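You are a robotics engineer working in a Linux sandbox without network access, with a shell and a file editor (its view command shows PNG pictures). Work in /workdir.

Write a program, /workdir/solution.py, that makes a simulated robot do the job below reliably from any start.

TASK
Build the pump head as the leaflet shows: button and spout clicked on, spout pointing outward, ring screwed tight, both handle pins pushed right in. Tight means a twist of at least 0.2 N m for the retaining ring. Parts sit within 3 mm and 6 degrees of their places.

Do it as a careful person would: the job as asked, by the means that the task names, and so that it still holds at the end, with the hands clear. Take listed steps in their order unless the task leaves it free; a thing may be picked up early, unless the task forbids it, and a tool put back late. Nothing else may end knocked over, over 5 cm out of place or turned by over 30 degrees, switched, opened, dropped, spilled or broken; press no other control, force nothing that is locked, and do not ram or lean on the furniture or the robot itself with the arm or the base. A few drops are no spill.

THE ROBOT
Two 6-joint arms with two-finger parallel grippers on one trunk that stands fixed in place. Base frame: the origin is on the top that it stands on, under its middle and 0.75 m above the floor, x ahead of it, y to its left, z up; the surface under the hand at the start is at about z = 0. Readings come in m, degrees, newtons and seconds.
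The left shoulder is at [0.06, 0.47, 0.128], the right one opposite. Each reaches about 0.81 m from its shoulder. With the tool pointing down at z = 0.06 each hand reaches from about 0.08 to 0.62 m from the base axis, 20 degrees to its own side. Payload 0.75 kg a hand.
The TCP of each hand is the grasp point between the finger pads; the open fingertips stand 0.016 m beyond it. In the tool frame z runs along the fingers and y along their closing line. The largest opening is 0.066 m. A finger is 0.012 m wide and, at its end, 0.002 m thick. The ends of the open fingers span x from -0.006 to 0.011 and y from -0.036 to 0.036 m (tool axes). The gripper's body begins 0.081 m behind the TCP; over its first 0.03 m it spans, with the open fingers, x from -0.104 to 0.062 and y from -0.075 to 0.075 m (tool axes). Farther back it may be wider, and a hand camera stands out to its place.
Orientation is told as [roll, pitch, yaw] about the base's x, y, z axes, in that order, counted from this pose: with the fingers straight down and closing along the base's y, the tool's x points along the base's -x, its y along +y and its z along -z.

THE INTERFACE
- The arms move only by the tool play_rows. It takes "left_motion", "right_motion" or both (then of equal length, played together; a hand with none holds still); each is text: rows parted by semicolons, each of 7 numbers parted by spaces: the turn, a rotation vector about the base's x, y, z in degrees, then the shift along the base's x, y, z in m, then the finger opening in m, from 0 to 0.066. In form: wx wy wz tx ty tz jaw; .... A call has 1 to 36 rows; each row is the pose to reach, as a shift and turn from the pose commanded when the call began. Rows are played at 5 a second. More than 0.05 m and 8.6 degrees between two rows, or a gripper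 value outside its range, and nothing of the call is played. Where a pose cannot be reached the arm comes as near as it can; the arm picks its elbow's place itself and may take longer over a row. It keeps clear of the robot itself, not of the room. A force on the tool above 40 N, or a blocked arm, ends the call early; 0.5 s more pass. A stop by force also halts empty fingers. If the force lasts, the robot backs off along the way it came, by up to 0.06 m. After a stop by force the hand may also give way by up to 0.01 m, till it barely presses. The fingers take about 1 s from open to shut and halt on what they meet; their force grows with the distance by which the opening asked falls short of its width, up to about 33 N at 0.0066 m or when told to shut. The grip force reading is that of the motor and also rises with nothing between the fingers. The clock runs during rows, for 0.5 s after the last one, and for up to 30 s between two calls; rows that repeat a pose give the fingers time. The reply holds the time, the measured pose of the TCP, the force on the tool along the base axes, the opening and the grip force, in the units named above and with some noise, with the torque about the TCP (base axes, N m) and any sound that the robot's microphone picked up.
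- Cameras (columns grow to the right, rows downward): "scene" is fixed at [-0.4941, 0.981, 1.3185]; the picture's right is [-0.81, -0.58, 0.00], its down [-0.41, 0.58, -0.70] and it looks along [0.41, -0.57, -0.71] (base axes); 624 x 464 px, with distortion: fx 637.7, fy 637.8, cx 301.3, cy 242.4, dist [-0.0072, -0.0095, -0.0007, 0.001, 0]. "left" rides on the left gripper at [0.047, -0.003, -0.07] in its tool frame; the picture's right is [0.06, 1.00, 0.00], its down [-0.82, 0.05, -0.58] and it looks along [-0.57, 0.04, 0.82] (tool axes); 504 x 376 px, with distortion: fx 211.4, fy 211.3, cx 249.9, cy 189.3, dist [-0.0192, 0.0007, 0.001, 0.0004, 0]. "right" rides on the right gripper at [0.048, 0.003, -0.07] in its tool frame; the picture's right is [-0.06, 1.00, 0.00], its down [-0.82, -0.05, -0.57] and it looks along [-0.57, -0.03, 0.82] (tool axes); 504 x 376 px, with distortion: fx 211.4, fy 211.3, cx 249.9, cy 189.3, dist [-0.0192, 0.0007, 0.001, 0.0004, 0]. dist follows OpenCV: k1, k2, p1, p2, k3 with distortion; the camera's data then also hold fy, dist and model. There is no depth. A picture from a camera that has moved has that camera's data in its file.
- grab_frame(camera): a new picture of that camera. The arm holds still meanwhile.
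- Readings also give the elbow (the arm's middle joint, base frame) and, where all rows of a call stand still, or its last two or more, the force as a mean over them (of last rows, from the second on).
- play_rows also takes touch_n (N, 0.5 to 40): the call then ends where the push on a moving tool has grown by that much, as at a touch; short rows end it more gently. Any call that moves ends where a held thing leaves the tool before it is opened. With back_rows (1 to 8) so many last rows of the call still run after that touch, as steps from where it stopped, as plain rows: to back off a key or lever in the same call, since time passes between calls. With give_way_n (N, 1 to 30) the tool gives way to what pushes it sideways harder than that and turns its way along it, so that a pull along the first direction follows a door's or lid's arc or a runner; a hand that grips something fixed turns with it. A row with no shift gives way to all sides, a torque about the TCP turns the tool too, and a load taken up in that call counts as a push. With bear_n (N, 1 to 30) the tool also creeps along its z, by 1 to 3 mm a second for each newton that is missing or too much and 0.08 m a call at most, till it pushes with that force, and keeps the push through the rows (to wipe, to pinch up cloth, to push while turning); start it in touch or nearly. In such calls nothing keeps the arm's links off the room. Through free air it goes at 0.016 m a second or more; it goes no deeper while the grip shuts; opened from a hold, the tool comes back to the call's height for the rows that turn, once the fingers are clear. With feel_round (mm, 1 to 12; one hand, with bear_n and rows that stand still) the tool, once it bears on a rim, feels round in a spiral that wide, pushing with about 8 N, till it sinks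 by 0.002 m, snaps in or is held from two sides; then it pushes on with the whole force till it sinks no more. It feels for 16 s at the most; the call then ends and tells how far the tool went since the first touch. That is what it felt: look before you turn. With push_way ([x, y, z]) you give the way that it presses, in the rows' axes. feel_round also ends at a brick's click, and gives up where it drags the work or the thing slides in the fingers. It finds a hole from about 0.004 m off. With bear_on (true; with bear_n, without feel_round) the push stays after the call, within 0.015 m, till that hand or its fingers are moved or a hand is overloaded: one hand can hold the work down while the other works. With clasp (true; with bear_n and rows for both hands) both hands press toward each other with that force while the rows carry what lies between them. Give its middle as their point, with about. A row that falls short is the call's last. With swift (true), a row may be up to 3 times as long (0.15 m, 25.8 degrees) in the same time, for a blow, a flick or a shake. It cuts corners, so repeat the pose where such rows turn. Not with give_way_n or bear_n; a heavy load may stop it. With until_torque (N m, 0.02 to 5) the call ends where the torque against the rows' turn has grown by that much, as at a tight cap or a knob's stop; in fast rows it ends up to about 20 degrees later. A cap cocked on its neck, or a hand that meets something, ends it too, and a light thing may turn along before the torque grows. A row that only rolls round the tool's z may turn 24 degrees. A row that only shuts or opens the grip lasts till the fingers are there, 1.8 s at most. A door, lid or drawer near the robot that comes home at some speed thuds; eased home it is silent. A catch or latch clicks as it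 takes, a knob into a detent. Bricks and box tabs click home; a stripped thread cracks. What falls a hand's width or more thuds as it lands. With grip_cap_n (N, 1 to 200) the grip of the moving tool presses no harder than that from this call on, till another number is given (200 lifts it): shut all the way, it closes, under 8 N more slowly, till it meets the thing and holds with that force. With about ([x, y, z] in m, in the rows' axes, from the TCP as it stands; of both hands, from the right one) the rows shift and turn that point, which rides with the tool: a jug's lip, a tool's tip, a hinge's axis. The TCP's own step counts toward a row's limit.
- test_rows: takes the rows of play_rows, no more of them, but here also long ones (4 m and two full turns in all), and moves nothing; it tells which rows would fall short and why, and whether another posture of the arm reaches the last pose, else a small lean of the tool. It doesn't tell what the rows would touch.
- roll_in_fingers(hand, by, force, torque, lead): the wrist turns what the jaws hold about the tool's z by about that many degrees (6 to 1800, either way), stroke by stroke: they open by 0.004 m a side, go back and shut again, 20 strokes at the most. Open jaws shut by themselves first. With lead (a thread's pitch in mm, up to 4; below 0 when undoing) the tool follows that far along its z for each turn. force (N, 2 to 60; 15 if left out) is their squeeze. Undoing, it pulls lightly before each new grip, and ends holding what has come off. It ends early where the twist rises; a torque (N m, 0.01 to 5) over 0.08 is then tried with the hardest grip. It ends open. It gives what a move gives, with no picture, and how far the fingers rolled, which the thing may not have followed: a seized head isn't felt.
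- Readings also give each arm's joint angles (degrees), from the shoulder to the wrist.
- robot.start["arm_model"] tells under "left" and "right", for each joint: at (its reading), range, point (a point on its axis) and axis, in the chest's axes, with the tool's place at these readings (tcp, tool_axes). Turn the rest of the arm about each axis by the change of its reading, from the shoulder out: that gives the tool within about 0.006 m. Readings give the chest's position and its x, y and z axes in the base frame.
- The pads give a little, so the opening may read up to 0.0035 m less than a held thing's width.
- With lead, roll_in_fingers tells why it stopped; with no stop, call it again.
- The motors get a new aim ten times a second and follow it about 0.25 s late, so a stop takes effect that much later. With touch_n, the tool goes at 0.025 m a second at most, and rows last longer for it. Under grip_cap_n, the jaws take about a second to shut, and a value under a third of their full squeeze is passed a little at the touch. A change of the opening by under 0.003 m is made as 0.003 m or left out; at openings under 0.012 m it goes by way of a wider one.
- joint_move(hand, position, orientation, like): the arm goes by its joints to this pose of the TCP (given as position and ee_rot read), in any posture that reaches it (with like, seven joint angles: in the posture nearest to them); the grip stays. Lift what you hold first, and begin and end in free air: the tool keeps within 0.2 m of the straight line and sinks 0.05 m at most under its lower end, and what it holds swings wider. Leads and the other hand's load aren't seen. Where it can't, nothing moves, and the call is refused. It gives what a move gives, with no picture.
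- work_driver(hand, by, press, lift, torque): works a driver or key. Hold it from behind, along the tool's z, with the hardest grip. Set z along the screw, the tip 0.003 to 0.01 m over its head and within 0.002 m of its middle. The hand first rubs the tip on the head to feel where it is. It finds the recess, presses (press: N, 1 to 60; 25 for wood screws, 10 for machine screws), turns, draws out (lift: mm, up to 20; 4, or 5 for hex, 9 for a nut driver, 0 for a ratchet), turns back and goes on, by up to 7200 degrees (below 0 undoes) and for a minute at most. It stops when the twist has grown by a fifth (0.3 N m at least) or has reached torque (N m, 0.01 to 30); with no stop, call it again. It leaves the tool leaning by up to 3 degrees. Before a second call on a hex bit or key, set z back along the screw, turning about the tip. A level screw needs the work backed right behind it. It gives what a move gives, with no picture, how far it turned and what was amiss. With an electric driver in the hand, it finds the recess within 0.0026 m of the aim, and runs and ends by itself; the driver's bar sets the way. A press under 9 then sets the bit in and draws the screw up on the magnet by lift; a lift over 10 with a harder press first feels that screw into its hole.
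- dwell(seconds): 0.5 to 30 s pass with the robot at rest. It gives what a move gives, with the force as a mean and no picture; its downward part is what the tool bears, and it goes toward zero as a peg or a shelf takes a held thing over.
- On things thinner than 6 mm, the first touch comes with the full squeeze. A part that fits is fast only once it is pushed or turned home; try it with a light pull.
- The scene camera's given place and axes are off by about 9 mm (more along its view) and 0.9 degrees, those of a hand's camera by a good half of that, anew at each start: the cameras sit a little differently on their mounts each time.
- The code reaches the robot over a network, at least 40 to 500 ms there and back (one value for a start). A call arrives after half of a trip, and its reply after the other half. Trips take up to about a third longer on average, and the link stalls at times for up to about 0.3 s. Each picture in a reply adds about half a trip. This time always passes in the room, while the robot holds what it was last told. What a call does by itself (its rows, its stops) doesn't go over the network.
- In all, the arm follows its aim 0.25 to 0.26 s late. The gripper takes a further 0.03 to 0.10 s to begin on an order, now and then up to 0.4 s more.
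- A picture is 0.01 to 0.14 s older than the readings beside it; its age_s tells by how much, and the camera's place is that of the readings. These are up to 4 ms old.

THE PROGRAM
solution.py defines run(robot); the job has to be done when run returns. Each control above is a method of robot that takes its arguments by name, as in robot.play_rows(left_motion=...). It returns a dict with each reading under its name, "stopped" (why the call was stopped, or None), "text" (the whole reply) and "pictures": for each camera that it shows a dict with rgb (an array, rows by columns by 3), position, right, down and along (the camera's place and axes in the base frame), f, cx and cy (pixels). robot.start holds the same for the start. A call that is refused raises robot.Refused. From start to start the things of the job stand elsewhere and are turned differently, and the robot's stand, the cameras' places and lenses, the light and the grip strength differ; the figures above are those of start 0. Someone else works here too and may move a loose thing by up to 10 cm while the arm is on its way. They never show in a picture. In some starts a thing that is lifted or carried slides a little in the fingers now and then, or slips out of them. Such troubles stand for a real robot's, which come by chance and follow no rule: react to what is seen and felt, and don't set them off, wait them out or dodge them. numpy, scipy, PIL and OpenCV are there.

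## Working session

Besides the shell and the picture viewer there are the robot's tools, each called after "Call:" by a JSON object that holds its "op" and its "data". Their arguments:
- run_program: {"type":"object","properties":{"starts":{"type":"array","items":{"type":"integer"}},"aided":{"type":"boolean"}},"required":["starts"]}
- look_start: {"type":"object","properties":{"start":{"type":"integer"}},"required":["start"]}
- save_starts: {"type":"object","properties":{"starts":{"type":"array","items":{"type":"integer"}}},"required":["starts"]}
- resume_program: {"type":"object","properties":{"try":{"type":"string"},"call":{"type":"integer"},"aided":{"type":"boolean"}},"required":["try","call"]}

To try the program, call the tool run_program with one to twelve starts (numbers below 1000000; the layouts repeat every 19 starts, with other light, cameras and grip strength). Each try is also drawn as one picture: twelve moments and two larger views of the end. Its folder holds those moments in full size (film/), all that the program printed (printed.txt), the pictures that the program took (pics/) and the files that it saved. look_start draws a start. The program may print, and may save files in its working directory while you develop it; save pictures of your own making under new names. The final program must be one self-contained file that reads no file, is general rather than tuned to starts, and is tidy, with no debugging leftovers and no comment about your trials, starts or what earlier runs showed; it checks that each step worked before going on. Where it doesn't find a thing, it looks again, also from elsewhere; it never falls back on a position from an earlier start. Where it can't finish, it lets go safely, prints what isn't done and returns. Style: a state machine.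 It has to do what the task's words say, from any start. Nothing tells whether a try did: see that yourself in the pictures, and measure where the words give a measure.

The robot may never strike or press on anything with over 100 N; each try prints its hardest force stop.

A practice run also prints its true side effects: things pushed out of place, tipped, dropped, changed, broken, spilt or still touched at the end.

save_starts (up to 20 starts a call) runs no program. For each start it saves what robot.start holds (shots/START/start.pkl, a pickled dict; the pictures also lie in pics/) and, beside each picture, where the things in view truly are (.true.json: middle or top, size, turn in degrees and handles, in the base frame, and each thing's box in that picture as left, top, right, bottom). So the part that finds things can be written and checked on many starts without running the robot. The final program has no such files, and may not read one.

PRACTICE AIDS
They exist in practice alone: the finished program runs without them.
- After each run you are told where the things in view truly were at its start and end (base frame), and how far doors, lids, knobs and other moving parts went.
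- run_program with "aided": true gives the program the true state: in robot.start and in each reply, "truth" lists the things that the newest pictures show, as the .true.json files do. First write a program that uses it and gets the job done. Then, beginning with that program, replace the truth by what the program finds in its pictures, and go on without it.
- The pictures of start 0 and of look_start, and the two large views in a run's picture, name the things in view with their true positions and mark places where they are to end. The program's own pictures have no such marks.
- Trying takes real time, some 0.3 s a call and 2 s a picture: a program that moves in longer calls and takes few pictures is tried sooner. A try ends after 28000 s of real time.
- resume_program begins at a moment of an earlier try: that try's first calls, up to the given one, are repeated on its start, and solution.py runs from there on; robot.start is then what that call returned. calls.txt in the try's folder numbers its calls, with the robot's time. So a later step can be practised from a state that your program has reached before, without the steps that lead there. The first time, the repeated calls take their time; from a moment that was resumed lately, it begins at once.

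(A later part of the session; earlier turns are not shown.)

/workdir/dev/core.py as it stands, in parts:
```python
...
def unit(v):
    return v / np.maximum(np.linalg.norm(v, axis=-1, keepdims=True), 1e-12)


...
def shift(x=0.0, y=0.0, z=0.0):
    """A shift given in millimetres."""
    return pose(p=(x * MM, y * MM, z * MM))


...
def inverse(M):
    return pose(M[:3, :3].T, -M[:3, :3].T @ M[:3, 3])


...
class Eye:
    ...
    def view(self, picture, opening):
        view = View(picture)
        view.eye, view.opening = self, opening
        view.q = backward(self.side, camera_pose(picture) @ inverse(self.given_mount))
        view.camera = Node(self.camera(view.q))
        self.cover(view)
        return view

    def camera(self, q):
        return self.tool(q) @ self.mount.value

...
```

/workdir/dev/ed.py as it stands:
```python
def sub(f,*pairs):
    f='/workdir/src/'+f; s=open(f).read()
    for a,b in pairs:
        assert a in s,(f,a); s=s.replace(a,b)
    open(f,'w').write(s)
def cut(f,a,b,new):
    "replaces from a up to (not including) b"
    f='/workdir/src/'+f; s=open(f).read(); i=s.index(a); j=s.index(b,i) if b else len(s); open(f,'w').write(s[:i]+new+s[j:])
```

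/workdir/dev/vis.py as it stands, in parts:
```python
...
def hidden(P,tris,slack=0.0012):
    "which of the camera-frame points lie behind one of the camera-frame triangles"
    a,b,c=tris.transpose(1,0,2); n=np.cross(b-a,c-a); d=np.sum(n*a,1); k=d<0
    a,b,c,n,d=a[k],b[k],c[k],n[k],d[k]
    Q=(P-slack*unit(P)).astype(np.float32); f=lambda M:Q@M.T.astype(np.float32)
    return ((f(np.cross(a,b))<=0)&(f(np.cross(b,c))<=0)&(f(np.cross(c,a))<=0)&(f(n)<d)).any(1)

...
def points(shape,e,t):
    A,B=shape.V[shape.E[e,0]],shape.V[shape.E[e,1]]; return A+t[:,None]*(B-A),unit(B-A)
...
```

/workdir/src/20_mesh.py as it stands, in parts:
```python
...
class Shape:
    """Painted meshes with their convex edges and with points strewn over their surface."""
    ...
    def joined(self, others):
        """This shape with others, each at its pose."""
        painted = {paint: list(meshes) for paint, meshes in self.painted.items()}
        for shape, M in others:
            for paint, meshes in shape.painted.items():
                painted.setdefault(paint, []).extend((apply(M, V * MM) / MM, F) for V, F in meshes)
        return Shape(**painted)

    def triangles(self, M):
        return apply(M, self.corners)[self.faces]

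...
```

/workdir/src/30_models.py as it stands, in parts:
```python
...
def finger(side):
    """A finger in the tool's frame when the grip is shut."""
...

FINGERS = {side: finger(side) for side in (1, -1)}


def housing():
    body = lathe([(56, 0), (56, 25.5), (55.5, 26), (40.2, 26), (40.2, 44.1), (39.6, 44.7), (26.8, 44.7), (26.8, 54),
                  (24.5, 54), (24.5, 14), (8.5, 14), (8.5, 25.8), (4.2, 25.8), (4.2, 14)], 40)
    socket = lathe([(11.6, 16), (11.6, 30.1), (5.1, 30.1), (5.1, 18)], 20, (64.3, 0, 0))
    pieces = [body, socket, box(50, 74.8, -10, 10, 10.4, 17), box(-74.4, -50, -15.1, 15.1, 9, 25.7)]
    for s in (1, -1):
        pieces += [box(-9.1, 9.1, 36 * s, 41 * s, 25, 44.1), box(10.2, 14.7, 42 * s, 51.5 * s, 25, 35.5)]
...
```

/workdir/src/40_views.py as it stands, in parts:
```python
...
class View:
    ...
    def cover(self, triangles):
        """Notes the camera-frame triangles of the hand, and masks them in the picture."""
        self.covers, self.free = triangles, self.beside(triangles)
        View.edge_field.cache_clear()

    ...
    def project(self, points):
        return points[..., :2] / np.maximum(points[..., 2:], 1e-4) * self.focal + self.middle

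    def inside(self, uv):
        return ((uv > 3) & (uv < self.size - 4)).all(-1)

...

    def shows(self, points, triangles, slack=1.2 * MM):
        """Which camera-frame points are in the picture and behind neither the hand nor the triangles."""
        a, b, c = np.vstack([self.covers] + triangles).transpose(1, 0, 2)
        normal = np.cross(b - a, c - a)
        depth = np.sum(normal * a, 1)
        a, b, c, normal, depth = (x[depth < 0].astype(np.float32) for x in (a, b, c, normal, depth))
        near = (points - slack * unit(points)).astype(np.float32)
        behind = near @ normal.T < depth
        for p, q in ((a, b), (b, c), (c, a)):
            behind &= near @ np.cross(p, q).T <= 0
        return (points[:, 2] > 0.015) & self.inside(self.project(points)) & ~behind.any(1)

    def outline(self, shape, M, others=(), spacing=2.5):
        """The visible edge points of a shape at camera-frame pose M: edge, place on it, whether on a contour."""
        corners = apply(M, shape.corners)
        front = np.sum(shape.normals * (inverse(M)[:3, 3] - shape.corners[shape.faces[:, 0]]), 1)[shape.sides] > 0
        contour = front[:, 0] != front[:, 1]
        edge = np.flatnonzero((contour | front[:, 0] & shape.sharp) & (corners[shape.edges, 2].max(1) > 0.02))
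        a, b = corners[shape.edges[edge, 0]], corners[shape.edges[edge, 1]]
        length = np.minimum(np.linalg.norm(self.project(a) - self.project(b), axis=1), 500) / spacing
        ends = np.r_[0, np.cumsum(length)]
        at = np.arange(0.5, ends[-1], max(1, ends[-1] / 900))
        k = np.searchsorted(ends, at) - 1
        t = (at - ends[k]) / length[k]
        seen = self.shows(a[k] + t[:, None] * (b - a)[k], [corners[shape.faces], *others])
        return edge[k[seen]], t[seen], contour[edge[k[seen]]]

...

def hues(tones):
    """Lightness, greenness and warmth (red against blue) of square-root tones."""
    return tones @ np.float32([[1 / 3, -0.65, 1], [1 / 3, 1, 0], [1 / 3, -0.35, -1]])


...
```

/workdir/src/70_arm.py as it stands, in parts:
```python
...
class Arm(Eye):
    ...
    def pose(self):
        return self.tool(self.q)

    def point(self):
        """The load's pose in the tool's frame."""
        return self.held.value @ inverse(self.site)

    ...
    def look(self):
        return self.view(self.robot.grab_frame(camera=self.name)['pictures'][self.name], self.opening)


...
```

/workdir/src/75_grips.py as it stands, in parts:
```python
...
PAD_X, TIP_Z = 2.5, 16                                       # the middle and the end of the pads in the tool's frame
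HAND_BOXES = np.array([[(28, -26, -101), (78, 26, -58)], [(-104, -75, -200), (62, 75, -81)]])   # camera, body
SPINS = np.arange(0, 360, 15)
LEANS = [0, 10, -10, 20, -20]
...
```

View /workdir/v/a.png

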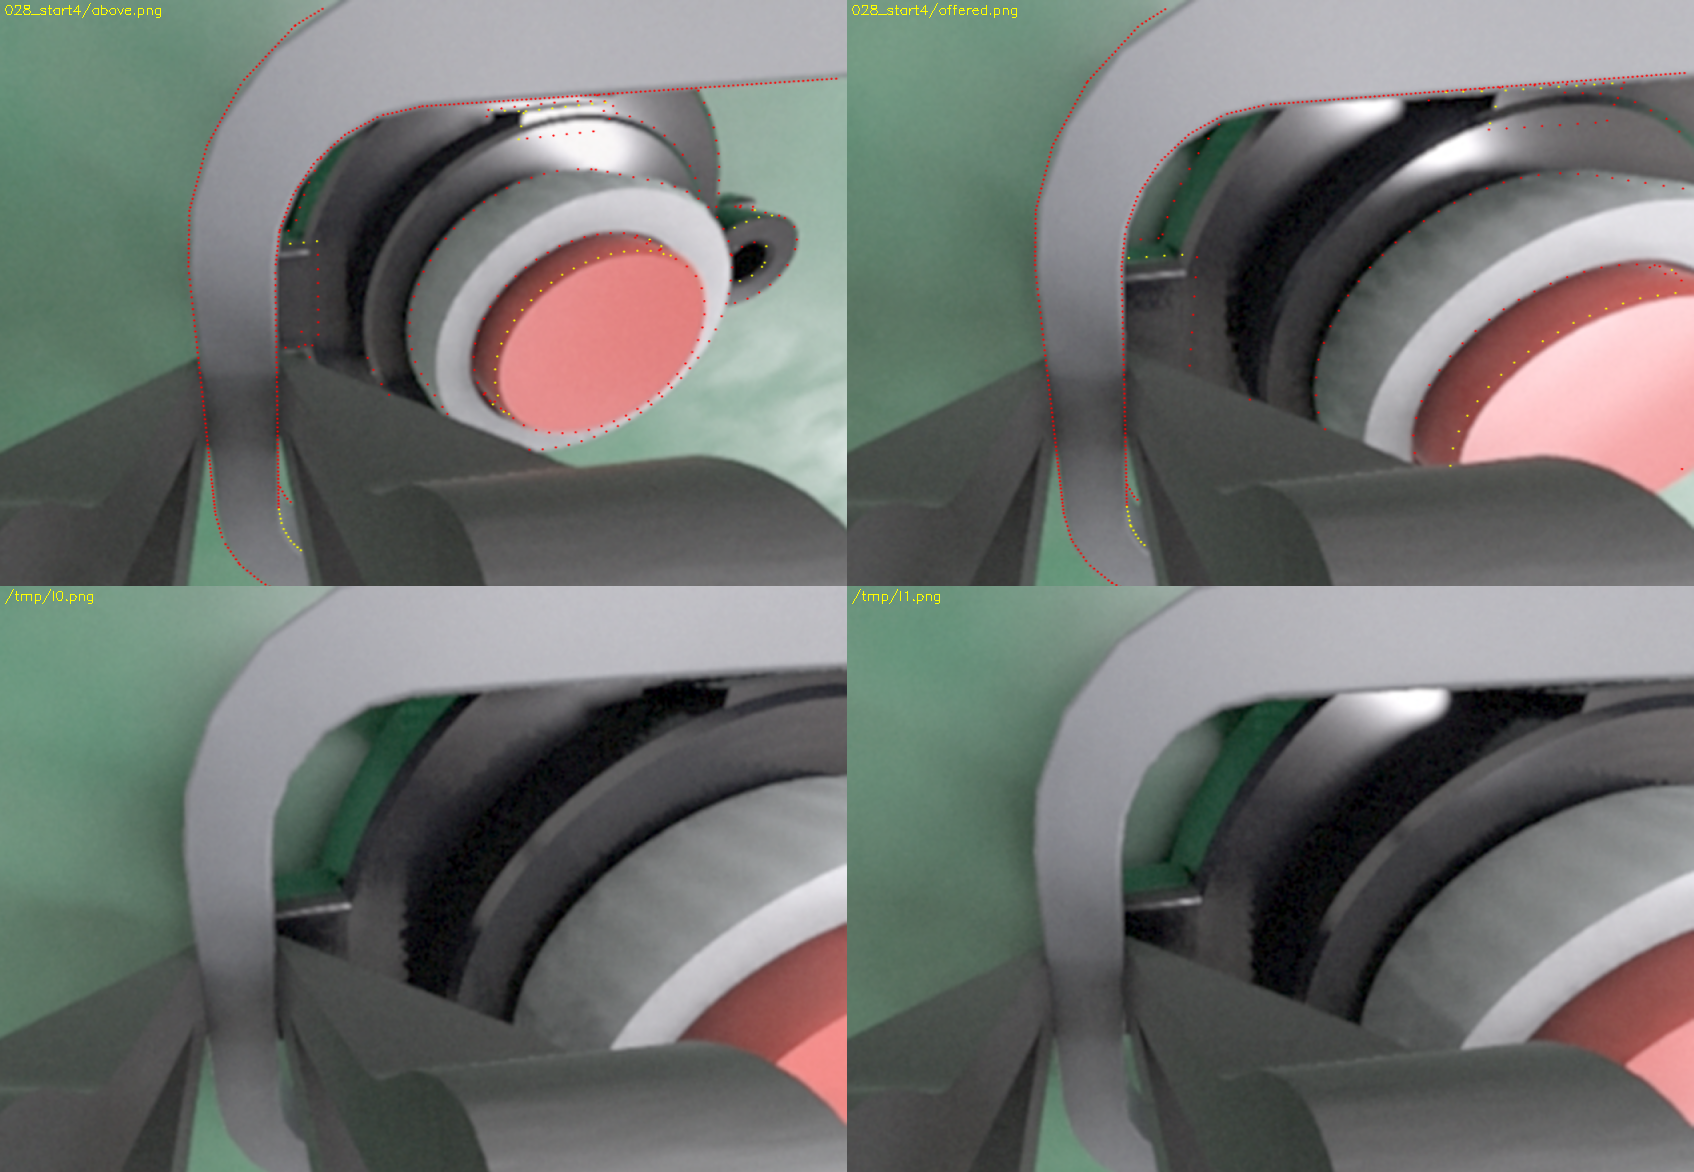

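```bash
cd /workdir/dev && python3 - <<'E'
from ed import *
cut('40_views.py','    def shows(','    def outline(','''    def shows(self, points, triangles):
        """Which camera-frame points are in the picture and behind neither the hands nor the triangles."""
        seen = (points[:, 2] > 0.015) & self.inside(self.project(points))
        seen[seen] = ~hidden(points[seen], np.vstack([self.covers] + triangles))
        return seen

''')
sub('40_views.py',('max(1, ends[-1] / 900)','max(1, ends[-1] / 1800)'),
('''def hues(tones):''','''def hidden(points, triangles, slack=1.2 * MM):
    """Which points lie behind some triangles, as seen from the origin."""
    a, b, c = triangles.transpose(1, 0, 2)
    normal = np.cross(b - a, c - a)
    depth = np.sum(normal * a, 1)
    a, b, c, normal, depth = (x[depth < 0].astype(np.float32) for x in (a, b, c, normal, depth))
    near = (points - slack * unit(points)).astype(np.float32)
    behind = near @ normal.T < depth
    for p, q in ((a, b), (b, c), (c, a)):
        behind &= near @ np.cross(p, q).T <= 0
    return behind.any(1)


def hues(tones):'''))
sub('30_models.py',('''FINGERS = {side: finger(side) for side in (1, -1)}
''','''FINGERS = {side: finger(side) for side in (1, -1)}
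HAND_BOXES = np.array([[(28, -26, -101), (78, 26, -58)], [(-104, -75, -200), (62, 75, -81)]])   # camera, body


@functools.lru_cache(8)
def hand(opening):
    fingers = [(shape, shift(y=side * opening / 2)) for side, shape in FINGERS.items()]
    return Shape(black=[box(*ends.T.ravel()) for ends in HAND_BOXES]).joined(fingers)
'''))
sub('75_grips.py',('''HAND_BOXES = np.array([[(28, -26, -101), (78, 26, -58)], [(-104, -75, -200), (62, 75, -81)]])   # camera, body
''',''))
sub('70_arm.py',('''        return self.view(self.robot.grab_frame(camera=self.name)['pictures'][self.name], self.opening)
''','''        view = self.view(self.robot.grab_frame(camera=self.name)['pictures'][self.name], self.opening)
        beside = self.other.shape().triangles(inverse(view.camera.value) @ self.other.pose())
        view.cover(np.vstack([view.covers, beside]))
        return view

    def shape(self):
        return hand(round(self.opening))
'''),
("return self.held.value @ inverse(self.site)","return self.held @ inverse(self.site)"))
E
grep -n "HAND\b" ../src/*.py | head
```

```text
../src/60_kinematics.py:5:UPPER_ARM, UPPER_BEND, FOREARM, HAND = 0.3059, 11.23 * DEG, 0.3, 0.1997
../src/60_kinematics.py:27:    return pose(R, elbow + FOREARM * fore[:, 2] + HAND * R[:, 2])
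../src/60_kinematics.py:32:    wrist = M[:3, 3] - HAND * M[:3, 2] - SHOULDER * [1, side, 1]
```

```bash
cd /workdir; wc -l src/*.py dev/*.py
```

```text
    16 src/00_head.py
    68 src/10_poses.py
    95 src/20_mesh.py
    67 src/30_models.py
   163 src/40_views.py
   131 src/50_fit.py
   199 src/55_search.py
    62 src/60_kinematics.py
   115 src/65_eye.py
   173 src/70_arm.py
    65 src/75_grips.py
   173 src/80_bench.py
    82 src/85_hands.py
    23 src/88_fitting.py
    20 dev/cal.py
  1439 dev/core.py
    34 dev/cover.py
    19 dev/crops.py
    21 dev/cu.py
    11 dev/d1.py
     9 dev/d2.py
    23 dev/d3.py
    14 dev/d4.py
     8 dev/d5.py
    21 dev/d6.py
     3 dev/data.py
    65 dev/dims.py
    15 dev/e1.py
     8 dev/ed.py
    25 dev/exp.py
    18 dev/fing0.py
    49 dev/fing1.py
    27 dev/fric.py
    10 dev/fric0.py
    12 dev/fric2.py
    25 dev/fric3.py
    18 dev/fric4.py
    10 dev/fric5.py
    20 dev/hand.py
    32 dev/hous1.py
    19 dev/hous2.py
    15 dev/k1.py
     9 dev/k2.py
    16 dev/k3.py
     7 dev/k4.py
    10 dev/k5.py
    64 dev/kin.py
    50 dev/lay.py
    16 dev/lined.py
     5 dev/m1.py
    12 dev/m2.py
     9 dev/mm.py
    43 dev/models.py
     9 dev/mont.py
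    77 dev/rob.py
    12 dev/s1.py
     6 dev/s2.py
    15 dev/s3.py
    17 dev/s4.py
    15 dev/s5.py
    13 dev/s6.py
    19 dev/s7.py
    16 dev/spy.py
    11 dev/t1.py
    23 dev/t2.py
    26 dev/t3.py
     8 dev/t4.py
    14 dev/t5.py
    19 dev/t6.py
     8 dev/t7.py
    15 dev/tray0.py
   184 dev/vis.py
  4170 total
```

```bash
cd /workdir; cat src/00_head.py src/10_poses.py src/20_mesh.py src/30_models.py
```

```text
"""Builds the pump head with two soft arms, guided by their hand cameras.

Poses are 4 x 4 matrices in the base frame, in metres. Models and offsets are written in millimetres.
"""
import functools
import itertools

import cv2
import numpy as np
from scipy.spatial import cKDTree
from scipy.spatial.transform import Rotation

MM = 0.001
DEG = np.pi / 180
EX, EY, EZ = np.eye(3)
UNITS = np.repeat([MM, DEG], 3)
# ---------------------------------------------------------------------------------------------- poses

def unit(v):
    return v / np.maximum(np.linalg.norm(v, axis=-1, keepdims=True), 1e-12)


def exp_turn(v):
    return cv2.Rodrigues(np.array(v, float))[0]


def log_turn(R):
    v = np.array([R[2, 1] - R[1, 2], R[0, 2] - R[2, 0], R[1, 0] - R[0, 1]]) / 2
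    sin, cos = np.sqrt(v @ v), (R[0, 0] + R[1, 1] + R[2, 2] - 1) / 2
    if cos < -0.99:
        return Rotation.from_matrix(R).as_rotvec()
    return v * (np.arctan2(sin, cos) / sin if sin > 1e-12 else 1)


def pose(R=np.eye(3), p=(0, 0, 0)):
    M = np.eye(4)
    M[:3, :3], M[:3, 3] = R, p
    return M


def shift(x=0.0, y=0.0, z=0.0):
    """A shift given in millimetres."""
    return pose(p=(x * MM, y * MM, z * MM))


def turn(axis, degrees):
    return pose(exp_turn(axis * degrees * DEG))


def inverse(M):
    return pose(M[:3, :3].T, -M[:3, :3].T @ M[:3, 3])


def apply(M, points):
    return np.asarray(points) @ M[:3, :3].T + M[:3, 3]


def nudge(M, d):
    """The pose M shifted by d[:3] and turned about its own origin by the rotation vector d[3:]."""
    return pose(exp_turn(d[3:]) @ M[:3, :3], M[:3, 3] + d[:3])


def gap(A, B):
    """The nudge that takes pose B to pose A."""
    return np.concatenate([A[:3, 3] - B[:3, 3], log_turn(A[:3, :3] @ B[:3, :3].T)])


def heading(v):
    return np.arctan2(v[1], v[0]) / DEG


def angle(a, b):
    return np.arccos(np.clip(unit(a) @ unit(b), -1, 1)) / DEG


def distance(A, B):
    """How far apart the origins of two poses are, in millimetres."""
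    return np.linalg.norm(A[:3, 3] - B[:3, 3]) / MM


def grid(*spans):
    """All points of a regular grid about the origin; each span is (reach, step)."""
    axes = [np.arange(-int(reach / step), int(reach / step) + 1) * step for reach, step in spans]
    return np.stack(np.meshgrid(*axes, indexing='ij'), -1).reshape(-1, len(spans))
# --------------------------------------------------------------------------------------------- meshes

def skin(loops):
    """A closed mesh (corners, triangles) over a stack of loops."""
    loops = np.asarray(loops, float)
    m, n = loops.shape[:2]
    i, j = np.meshgrid(np.arange(m - 1), np.arange(n), indexing='ij')
    a, b, k = (i * n + j).ravel(), (i * n + (j + 1) % n).ravel(), np.arange(1, n - 1)
    faces = [np.c_[a, b, b + n], np.c_[a, b + n, a + n], np.c_[0 * k, k + 1, k], np.c_[0 * k, k, k + 1] + (m - 1) * n]
    return loops.reshape(-1, 3), np.vstack(faces)


def circle(radius, n):
    a = np.arange(n) * 2 * np.pi / n
    return np.c_[np.cos(a), np.sin(a), 0 * a] * radius * (1 + (np.pi / n) ** 2 / 3)


def lathe(profile, n=24, at=(0, 0, 0), about=np.eye(4)):
    """A solid of revolution; the profile lists (radius, height) from the bottom round the outside."""
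    corners, faces = skin([circle(r, n) + [0, 0, z] for r, z in profile])
    return corners @ about[:3, :3].T + at, faces


def hoop(profile, n=32):
    corners, faces = lathe(profile + profile[:1], n)
    return corners[:-n], faces[:-2 * (n - 2)] % (len(corners) - n)


def box(x0, x1, y0, y1, z0, z1):
    (x0, x1), (y0, y1) = sorted((x0, x1)), sorted((y0, y1))
    return skin([[(x0, y0, z), (x1, y0, z), (x1, y1, z), (x0, y1, z)] for z in (z0, z1)])


def sweep(path, section, side):
    """A section carried along a path, with its second axis kept along side."""
    path = np.asarray(path, float)
    d = unit(np.diff(path, axis=0))
    along = unit(np.vstack([d[:1], d[:-1] + d[1:], d[-1:]]))
    across = np.cross(side, along) / np.sum(along * np.vstack([d, d[-1:]]), 1)[:, None]
    return skin([p + np.outer(section[:, 0], a) + np.outer(section[:, 1], side) for p, a in zip(path, across)])


def arc(centre, radius, start, end, n):
    a = np.linspace(start, end, n) * DEG
    return np.c_[np.cos(a), np.sin(a)] * radius + centre


class Shape:
    """Painted meshes with their convex edges and with points strewn over their surface."""

    def __init__(self, **painted):
        self.painted = painted
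        pieces = [(PAINTS.index(paint), V, F) for paint, meshes in painted.items() for V, F in meshes]
        starts = np.cumsum([0] + [len(V) for _, V, _ in pieces])
        self.corners = np.vstack([V for _, V, _ in pieces]) * MM
        self.faces = np.vstack([F + start for (_, _, F), start in zip(pieces, starts)])
        self.paint = np.concatenate([np.full(len(F), paint) for paint, _, F in pieces])
        a, b, c = self.corners[self.faces].transpose(1, 0, 2)
        cross = np.cross(b - a, c - a)
        self.normals = unit(cross)
        self.centre = (self.corners.min(0) + self.corners.max(0)) / 2
        self.radius = np.linalg.norm(self.corners - self.centre, axis=1).max()

        edges = np.stack([self.faces, np.roll(self.faces, -1, 1)], 2).reshape(-1, 2)
        order = np.lexsort((edges[:, 0] < edges[:, 1], edges.max(1), edges.min(1)))
        edges, sides = edges[order][1::2], (order // 3).reshape(-1, 2)[:, ::-1]
        n1, n2 = self.normals[sides[:, 0]], self.normals[sides[:, 1]]
        cos = np.sum(n1 * n2, 1)
        convex = np.sum(np.cross(n1, n2) * (self.corners[edges[:, 1]] - self.corners[edges[:, 0]]), 1) > 0
        keep = convex & (cos < 0.9999)
        self.edges, self.sides, self.sharp = edges[keep], sides[keep], cos[keep] < 0.5

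        area = np.cumsum(np.linalg.norm(cross, axis=1))
        n = max(300, int(area[-1] / 2 / (3.5 * MM) ** 2))
        self.dot_face = np.searchsorted(area, (np.arange(n) + 0.5) * area[-1] / n)
        self.few = np.linspace(0, n - 1, 140).astype(int)
        u, v = (np.arange(n)[:, None] * [0.7548777, 0.5698403] % 1).T
        weights = np.c_[1 - np.sqrt(u), np.sqrt(u) * (1 - v), np.sqrt(u) * v]
        self.dots = np.einsum('ij,ijk->ik', weights, self.corners[self.faces[self.dot_face]])

    def joined(self, others):
        """This shape with others, each at its pose."""
        painted = {paint: list(meshes) for paint, meshes in self.painted.items()}
        for shape, M in others:
            for paint, meshes in shape.painted.items():
                painted.setdefault(paint, []).extend((apply(M, V * MM) / MM, F) for V, F in meshes)
        return Shape(**painted)

    def triangles(self, M):
        return apply(M, self.corners)[self.faces]

    def on_edges(self, edge, t):
        """Points at the fractions t of the given edges, and the edges' directions."""
        a, b = self.corners[self.edges[edge, 0]], self.corners[self.edges[edge, 1]]
        return a + t[:, None] * (b - a), unit(b - a)
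# --------------------------------------------------------------------------------------------- models

PAINTS = ['black', 'slate', 'grey', 'white', 'steel', 'red', 'orange', 'yellow', 'green']


def finger(side):
    """A finger in the tool's frame when the grip is shut."""
    loops = []
    for z, bulge in ((-80, 0), (-60, 5), (-53, 7), (-47, 6), (-41, 3.2), (-37, 0), (16, 0)):
        d = 16 - z
        far, near, outer = -1.9 - 0.36 * min(d, 72), 7.9 + 0.2 * min(d, 72) + bulge, 2 + 0.43 * min(d, 60)
        loop = np.array([(far, 0.1 * d, z), (near, 0.12 * d, z), (near, outer, z), (far, outer, z)])
        loops.append((loop * [1, side, 1])[::side])
    return Shape(black=[skin(loops)])


FINGERS = {side: finger(side) for side in (1, -1)}
HAND_BOXES = np.array([[(28, -26, -101), (78, 26, -58)], [(-104, -75, -200), (62, 75, -81)]])   # camera, body


@functools.lru_cache(8)
def hand(opening):
    fingers = [(shape, shift(y=side * opening / 2)) for side, shape in FINGERS.items()]
    return Shape(black=[box(*ends.T.ravel()) for ends in HAND_BOXES]).joined(fingers)


def housing():
    body = lathe([(56, 0), (56, 25.5), (55.5, 26), (40.2, 26), (40.2, 44.1), (39.6, 44.7), (26.8, 44.7), (26.8, 54),
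                  (24.5, 54), (24.5, 14), (8.5, 14), (8.5, 25.8), (4.2, 25.8), (4.2, 14)], 40)
    socket = lathe([(11.6, 16), (11.6, 30.1), (5.1, 30.1), (5.1, 18)], 20, (64.3, 0, 0))
    pieces = [body, socket, box(50, 74.8, -10, 10, 10.4, 17), box(-74.4, -50, -15.1, 15.1, 9, 25.7)]
    for s in (1, -1):
        pieces += [box(-9.1, 9.1, 36 * s, 41 * s, 25, 44.1), box(10.2, 14.7, 42 * s, 51.5 * s, 25, 35.5)]
    return Shape(black=pieces)


def handle():
    path = np.vstack([(9.7, 47.7), arc((-45.6, 23.4), 24.3, 90, 180, 7),
                      arc((-45.6, -23.4), 24.3, 180, 270, 7), (9.7, -47.7)])
    section = np.array([(-6.3, 0), (6.3, 0), (6.3, 14.4), (-6.3, 14.4)])
    holes = [lathe([(2.6, 41.35), (2.6, 54.05)], 12, (0, 0, 7.8), turn(EX, 90 * s)) for s in (1, -1)]
    return Shape(slate=[sweep(np.c_[path, np.zeros(len(path))], section, EZ)] + holes)


def spout():
    path = np.vstack([(0, 26.8), arc((32.5, 15), 11.8, 90, 19, 6), (46.9, 9.4)])
    hub = lathe([(4.7, 0), (4.7, 11.2), (8.4, 11.2), (8.4, 31.5), (7.3, 34), (4.9, 35)], 16)
    return Shape(black=[hub], steel=[sweep(np.insert(path, 1, 0, 1), circle(4.3, 12), EY)])


def tray():
    posts = [lathe([(7, 7), (7, 21.2), (3, 21.2), (3, 9)], 16, (-35.1, -75.1, 0)),
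             lathe([(8.8, 7), (8.8, 17)], 16, (-35.1, -10, 0)),
             lathe([(11, 7), (11, 21.5), (5.1, 21.5), (5.1, 9)], 20, (-12, 65, 0)), box(-42, -31.7, 59, 71, 7, 29.7)]
    posts += [box(36 + 2.5 * s, 36 + 7.5 * s, y - 2, y + 2, 7, 18) for y in (-66, -51, 9, 24) for s in (1, -1)]
    return Shape(grey=[box(-70, 70, -110, 110, 0, 8)], white=posts)


SHAPES = {
    'housing': housing(), 'handle': handle(), 'spout': spout(), 'tray': tray(),
    'valve': Shape(orange=[lathe([(2.6, 0), (2.6, 13), (8.2, 13), (8.2, 14.6), (4.9, 14.6), (4.9, 34)], 16)]),
    'spring': Shape(steel=[hoop([(11.5, 0), (11.5, 34), (10.1, 34), (10.1, 0)], 20)]),
    'bellows': Shape(white=[lathe([(23.9, 0), (23.9, 37.7), (5.5, 37.7), (5.5, 46)], 32)]),
    'button': Shape(red=[lathe([(23.9, 0), (23.9, 1.5), (20.9, 1.5), (19.6, 18)], 32)]),
    'ring': Shape(grey=[hoop([(29.9, 0), (29.9, 18.6), (29.5, 19), (21, 19), (21, 17.4), (28, 17.4), (28, 0)])]),
    'pin': Shape(steel=[lathe([(1.5, 0), (2.2, 1.5), (2.2, 25)], 12)], yellow=[lathe([(6.3, 24), (6.3, 35)], 16)]),
}
```

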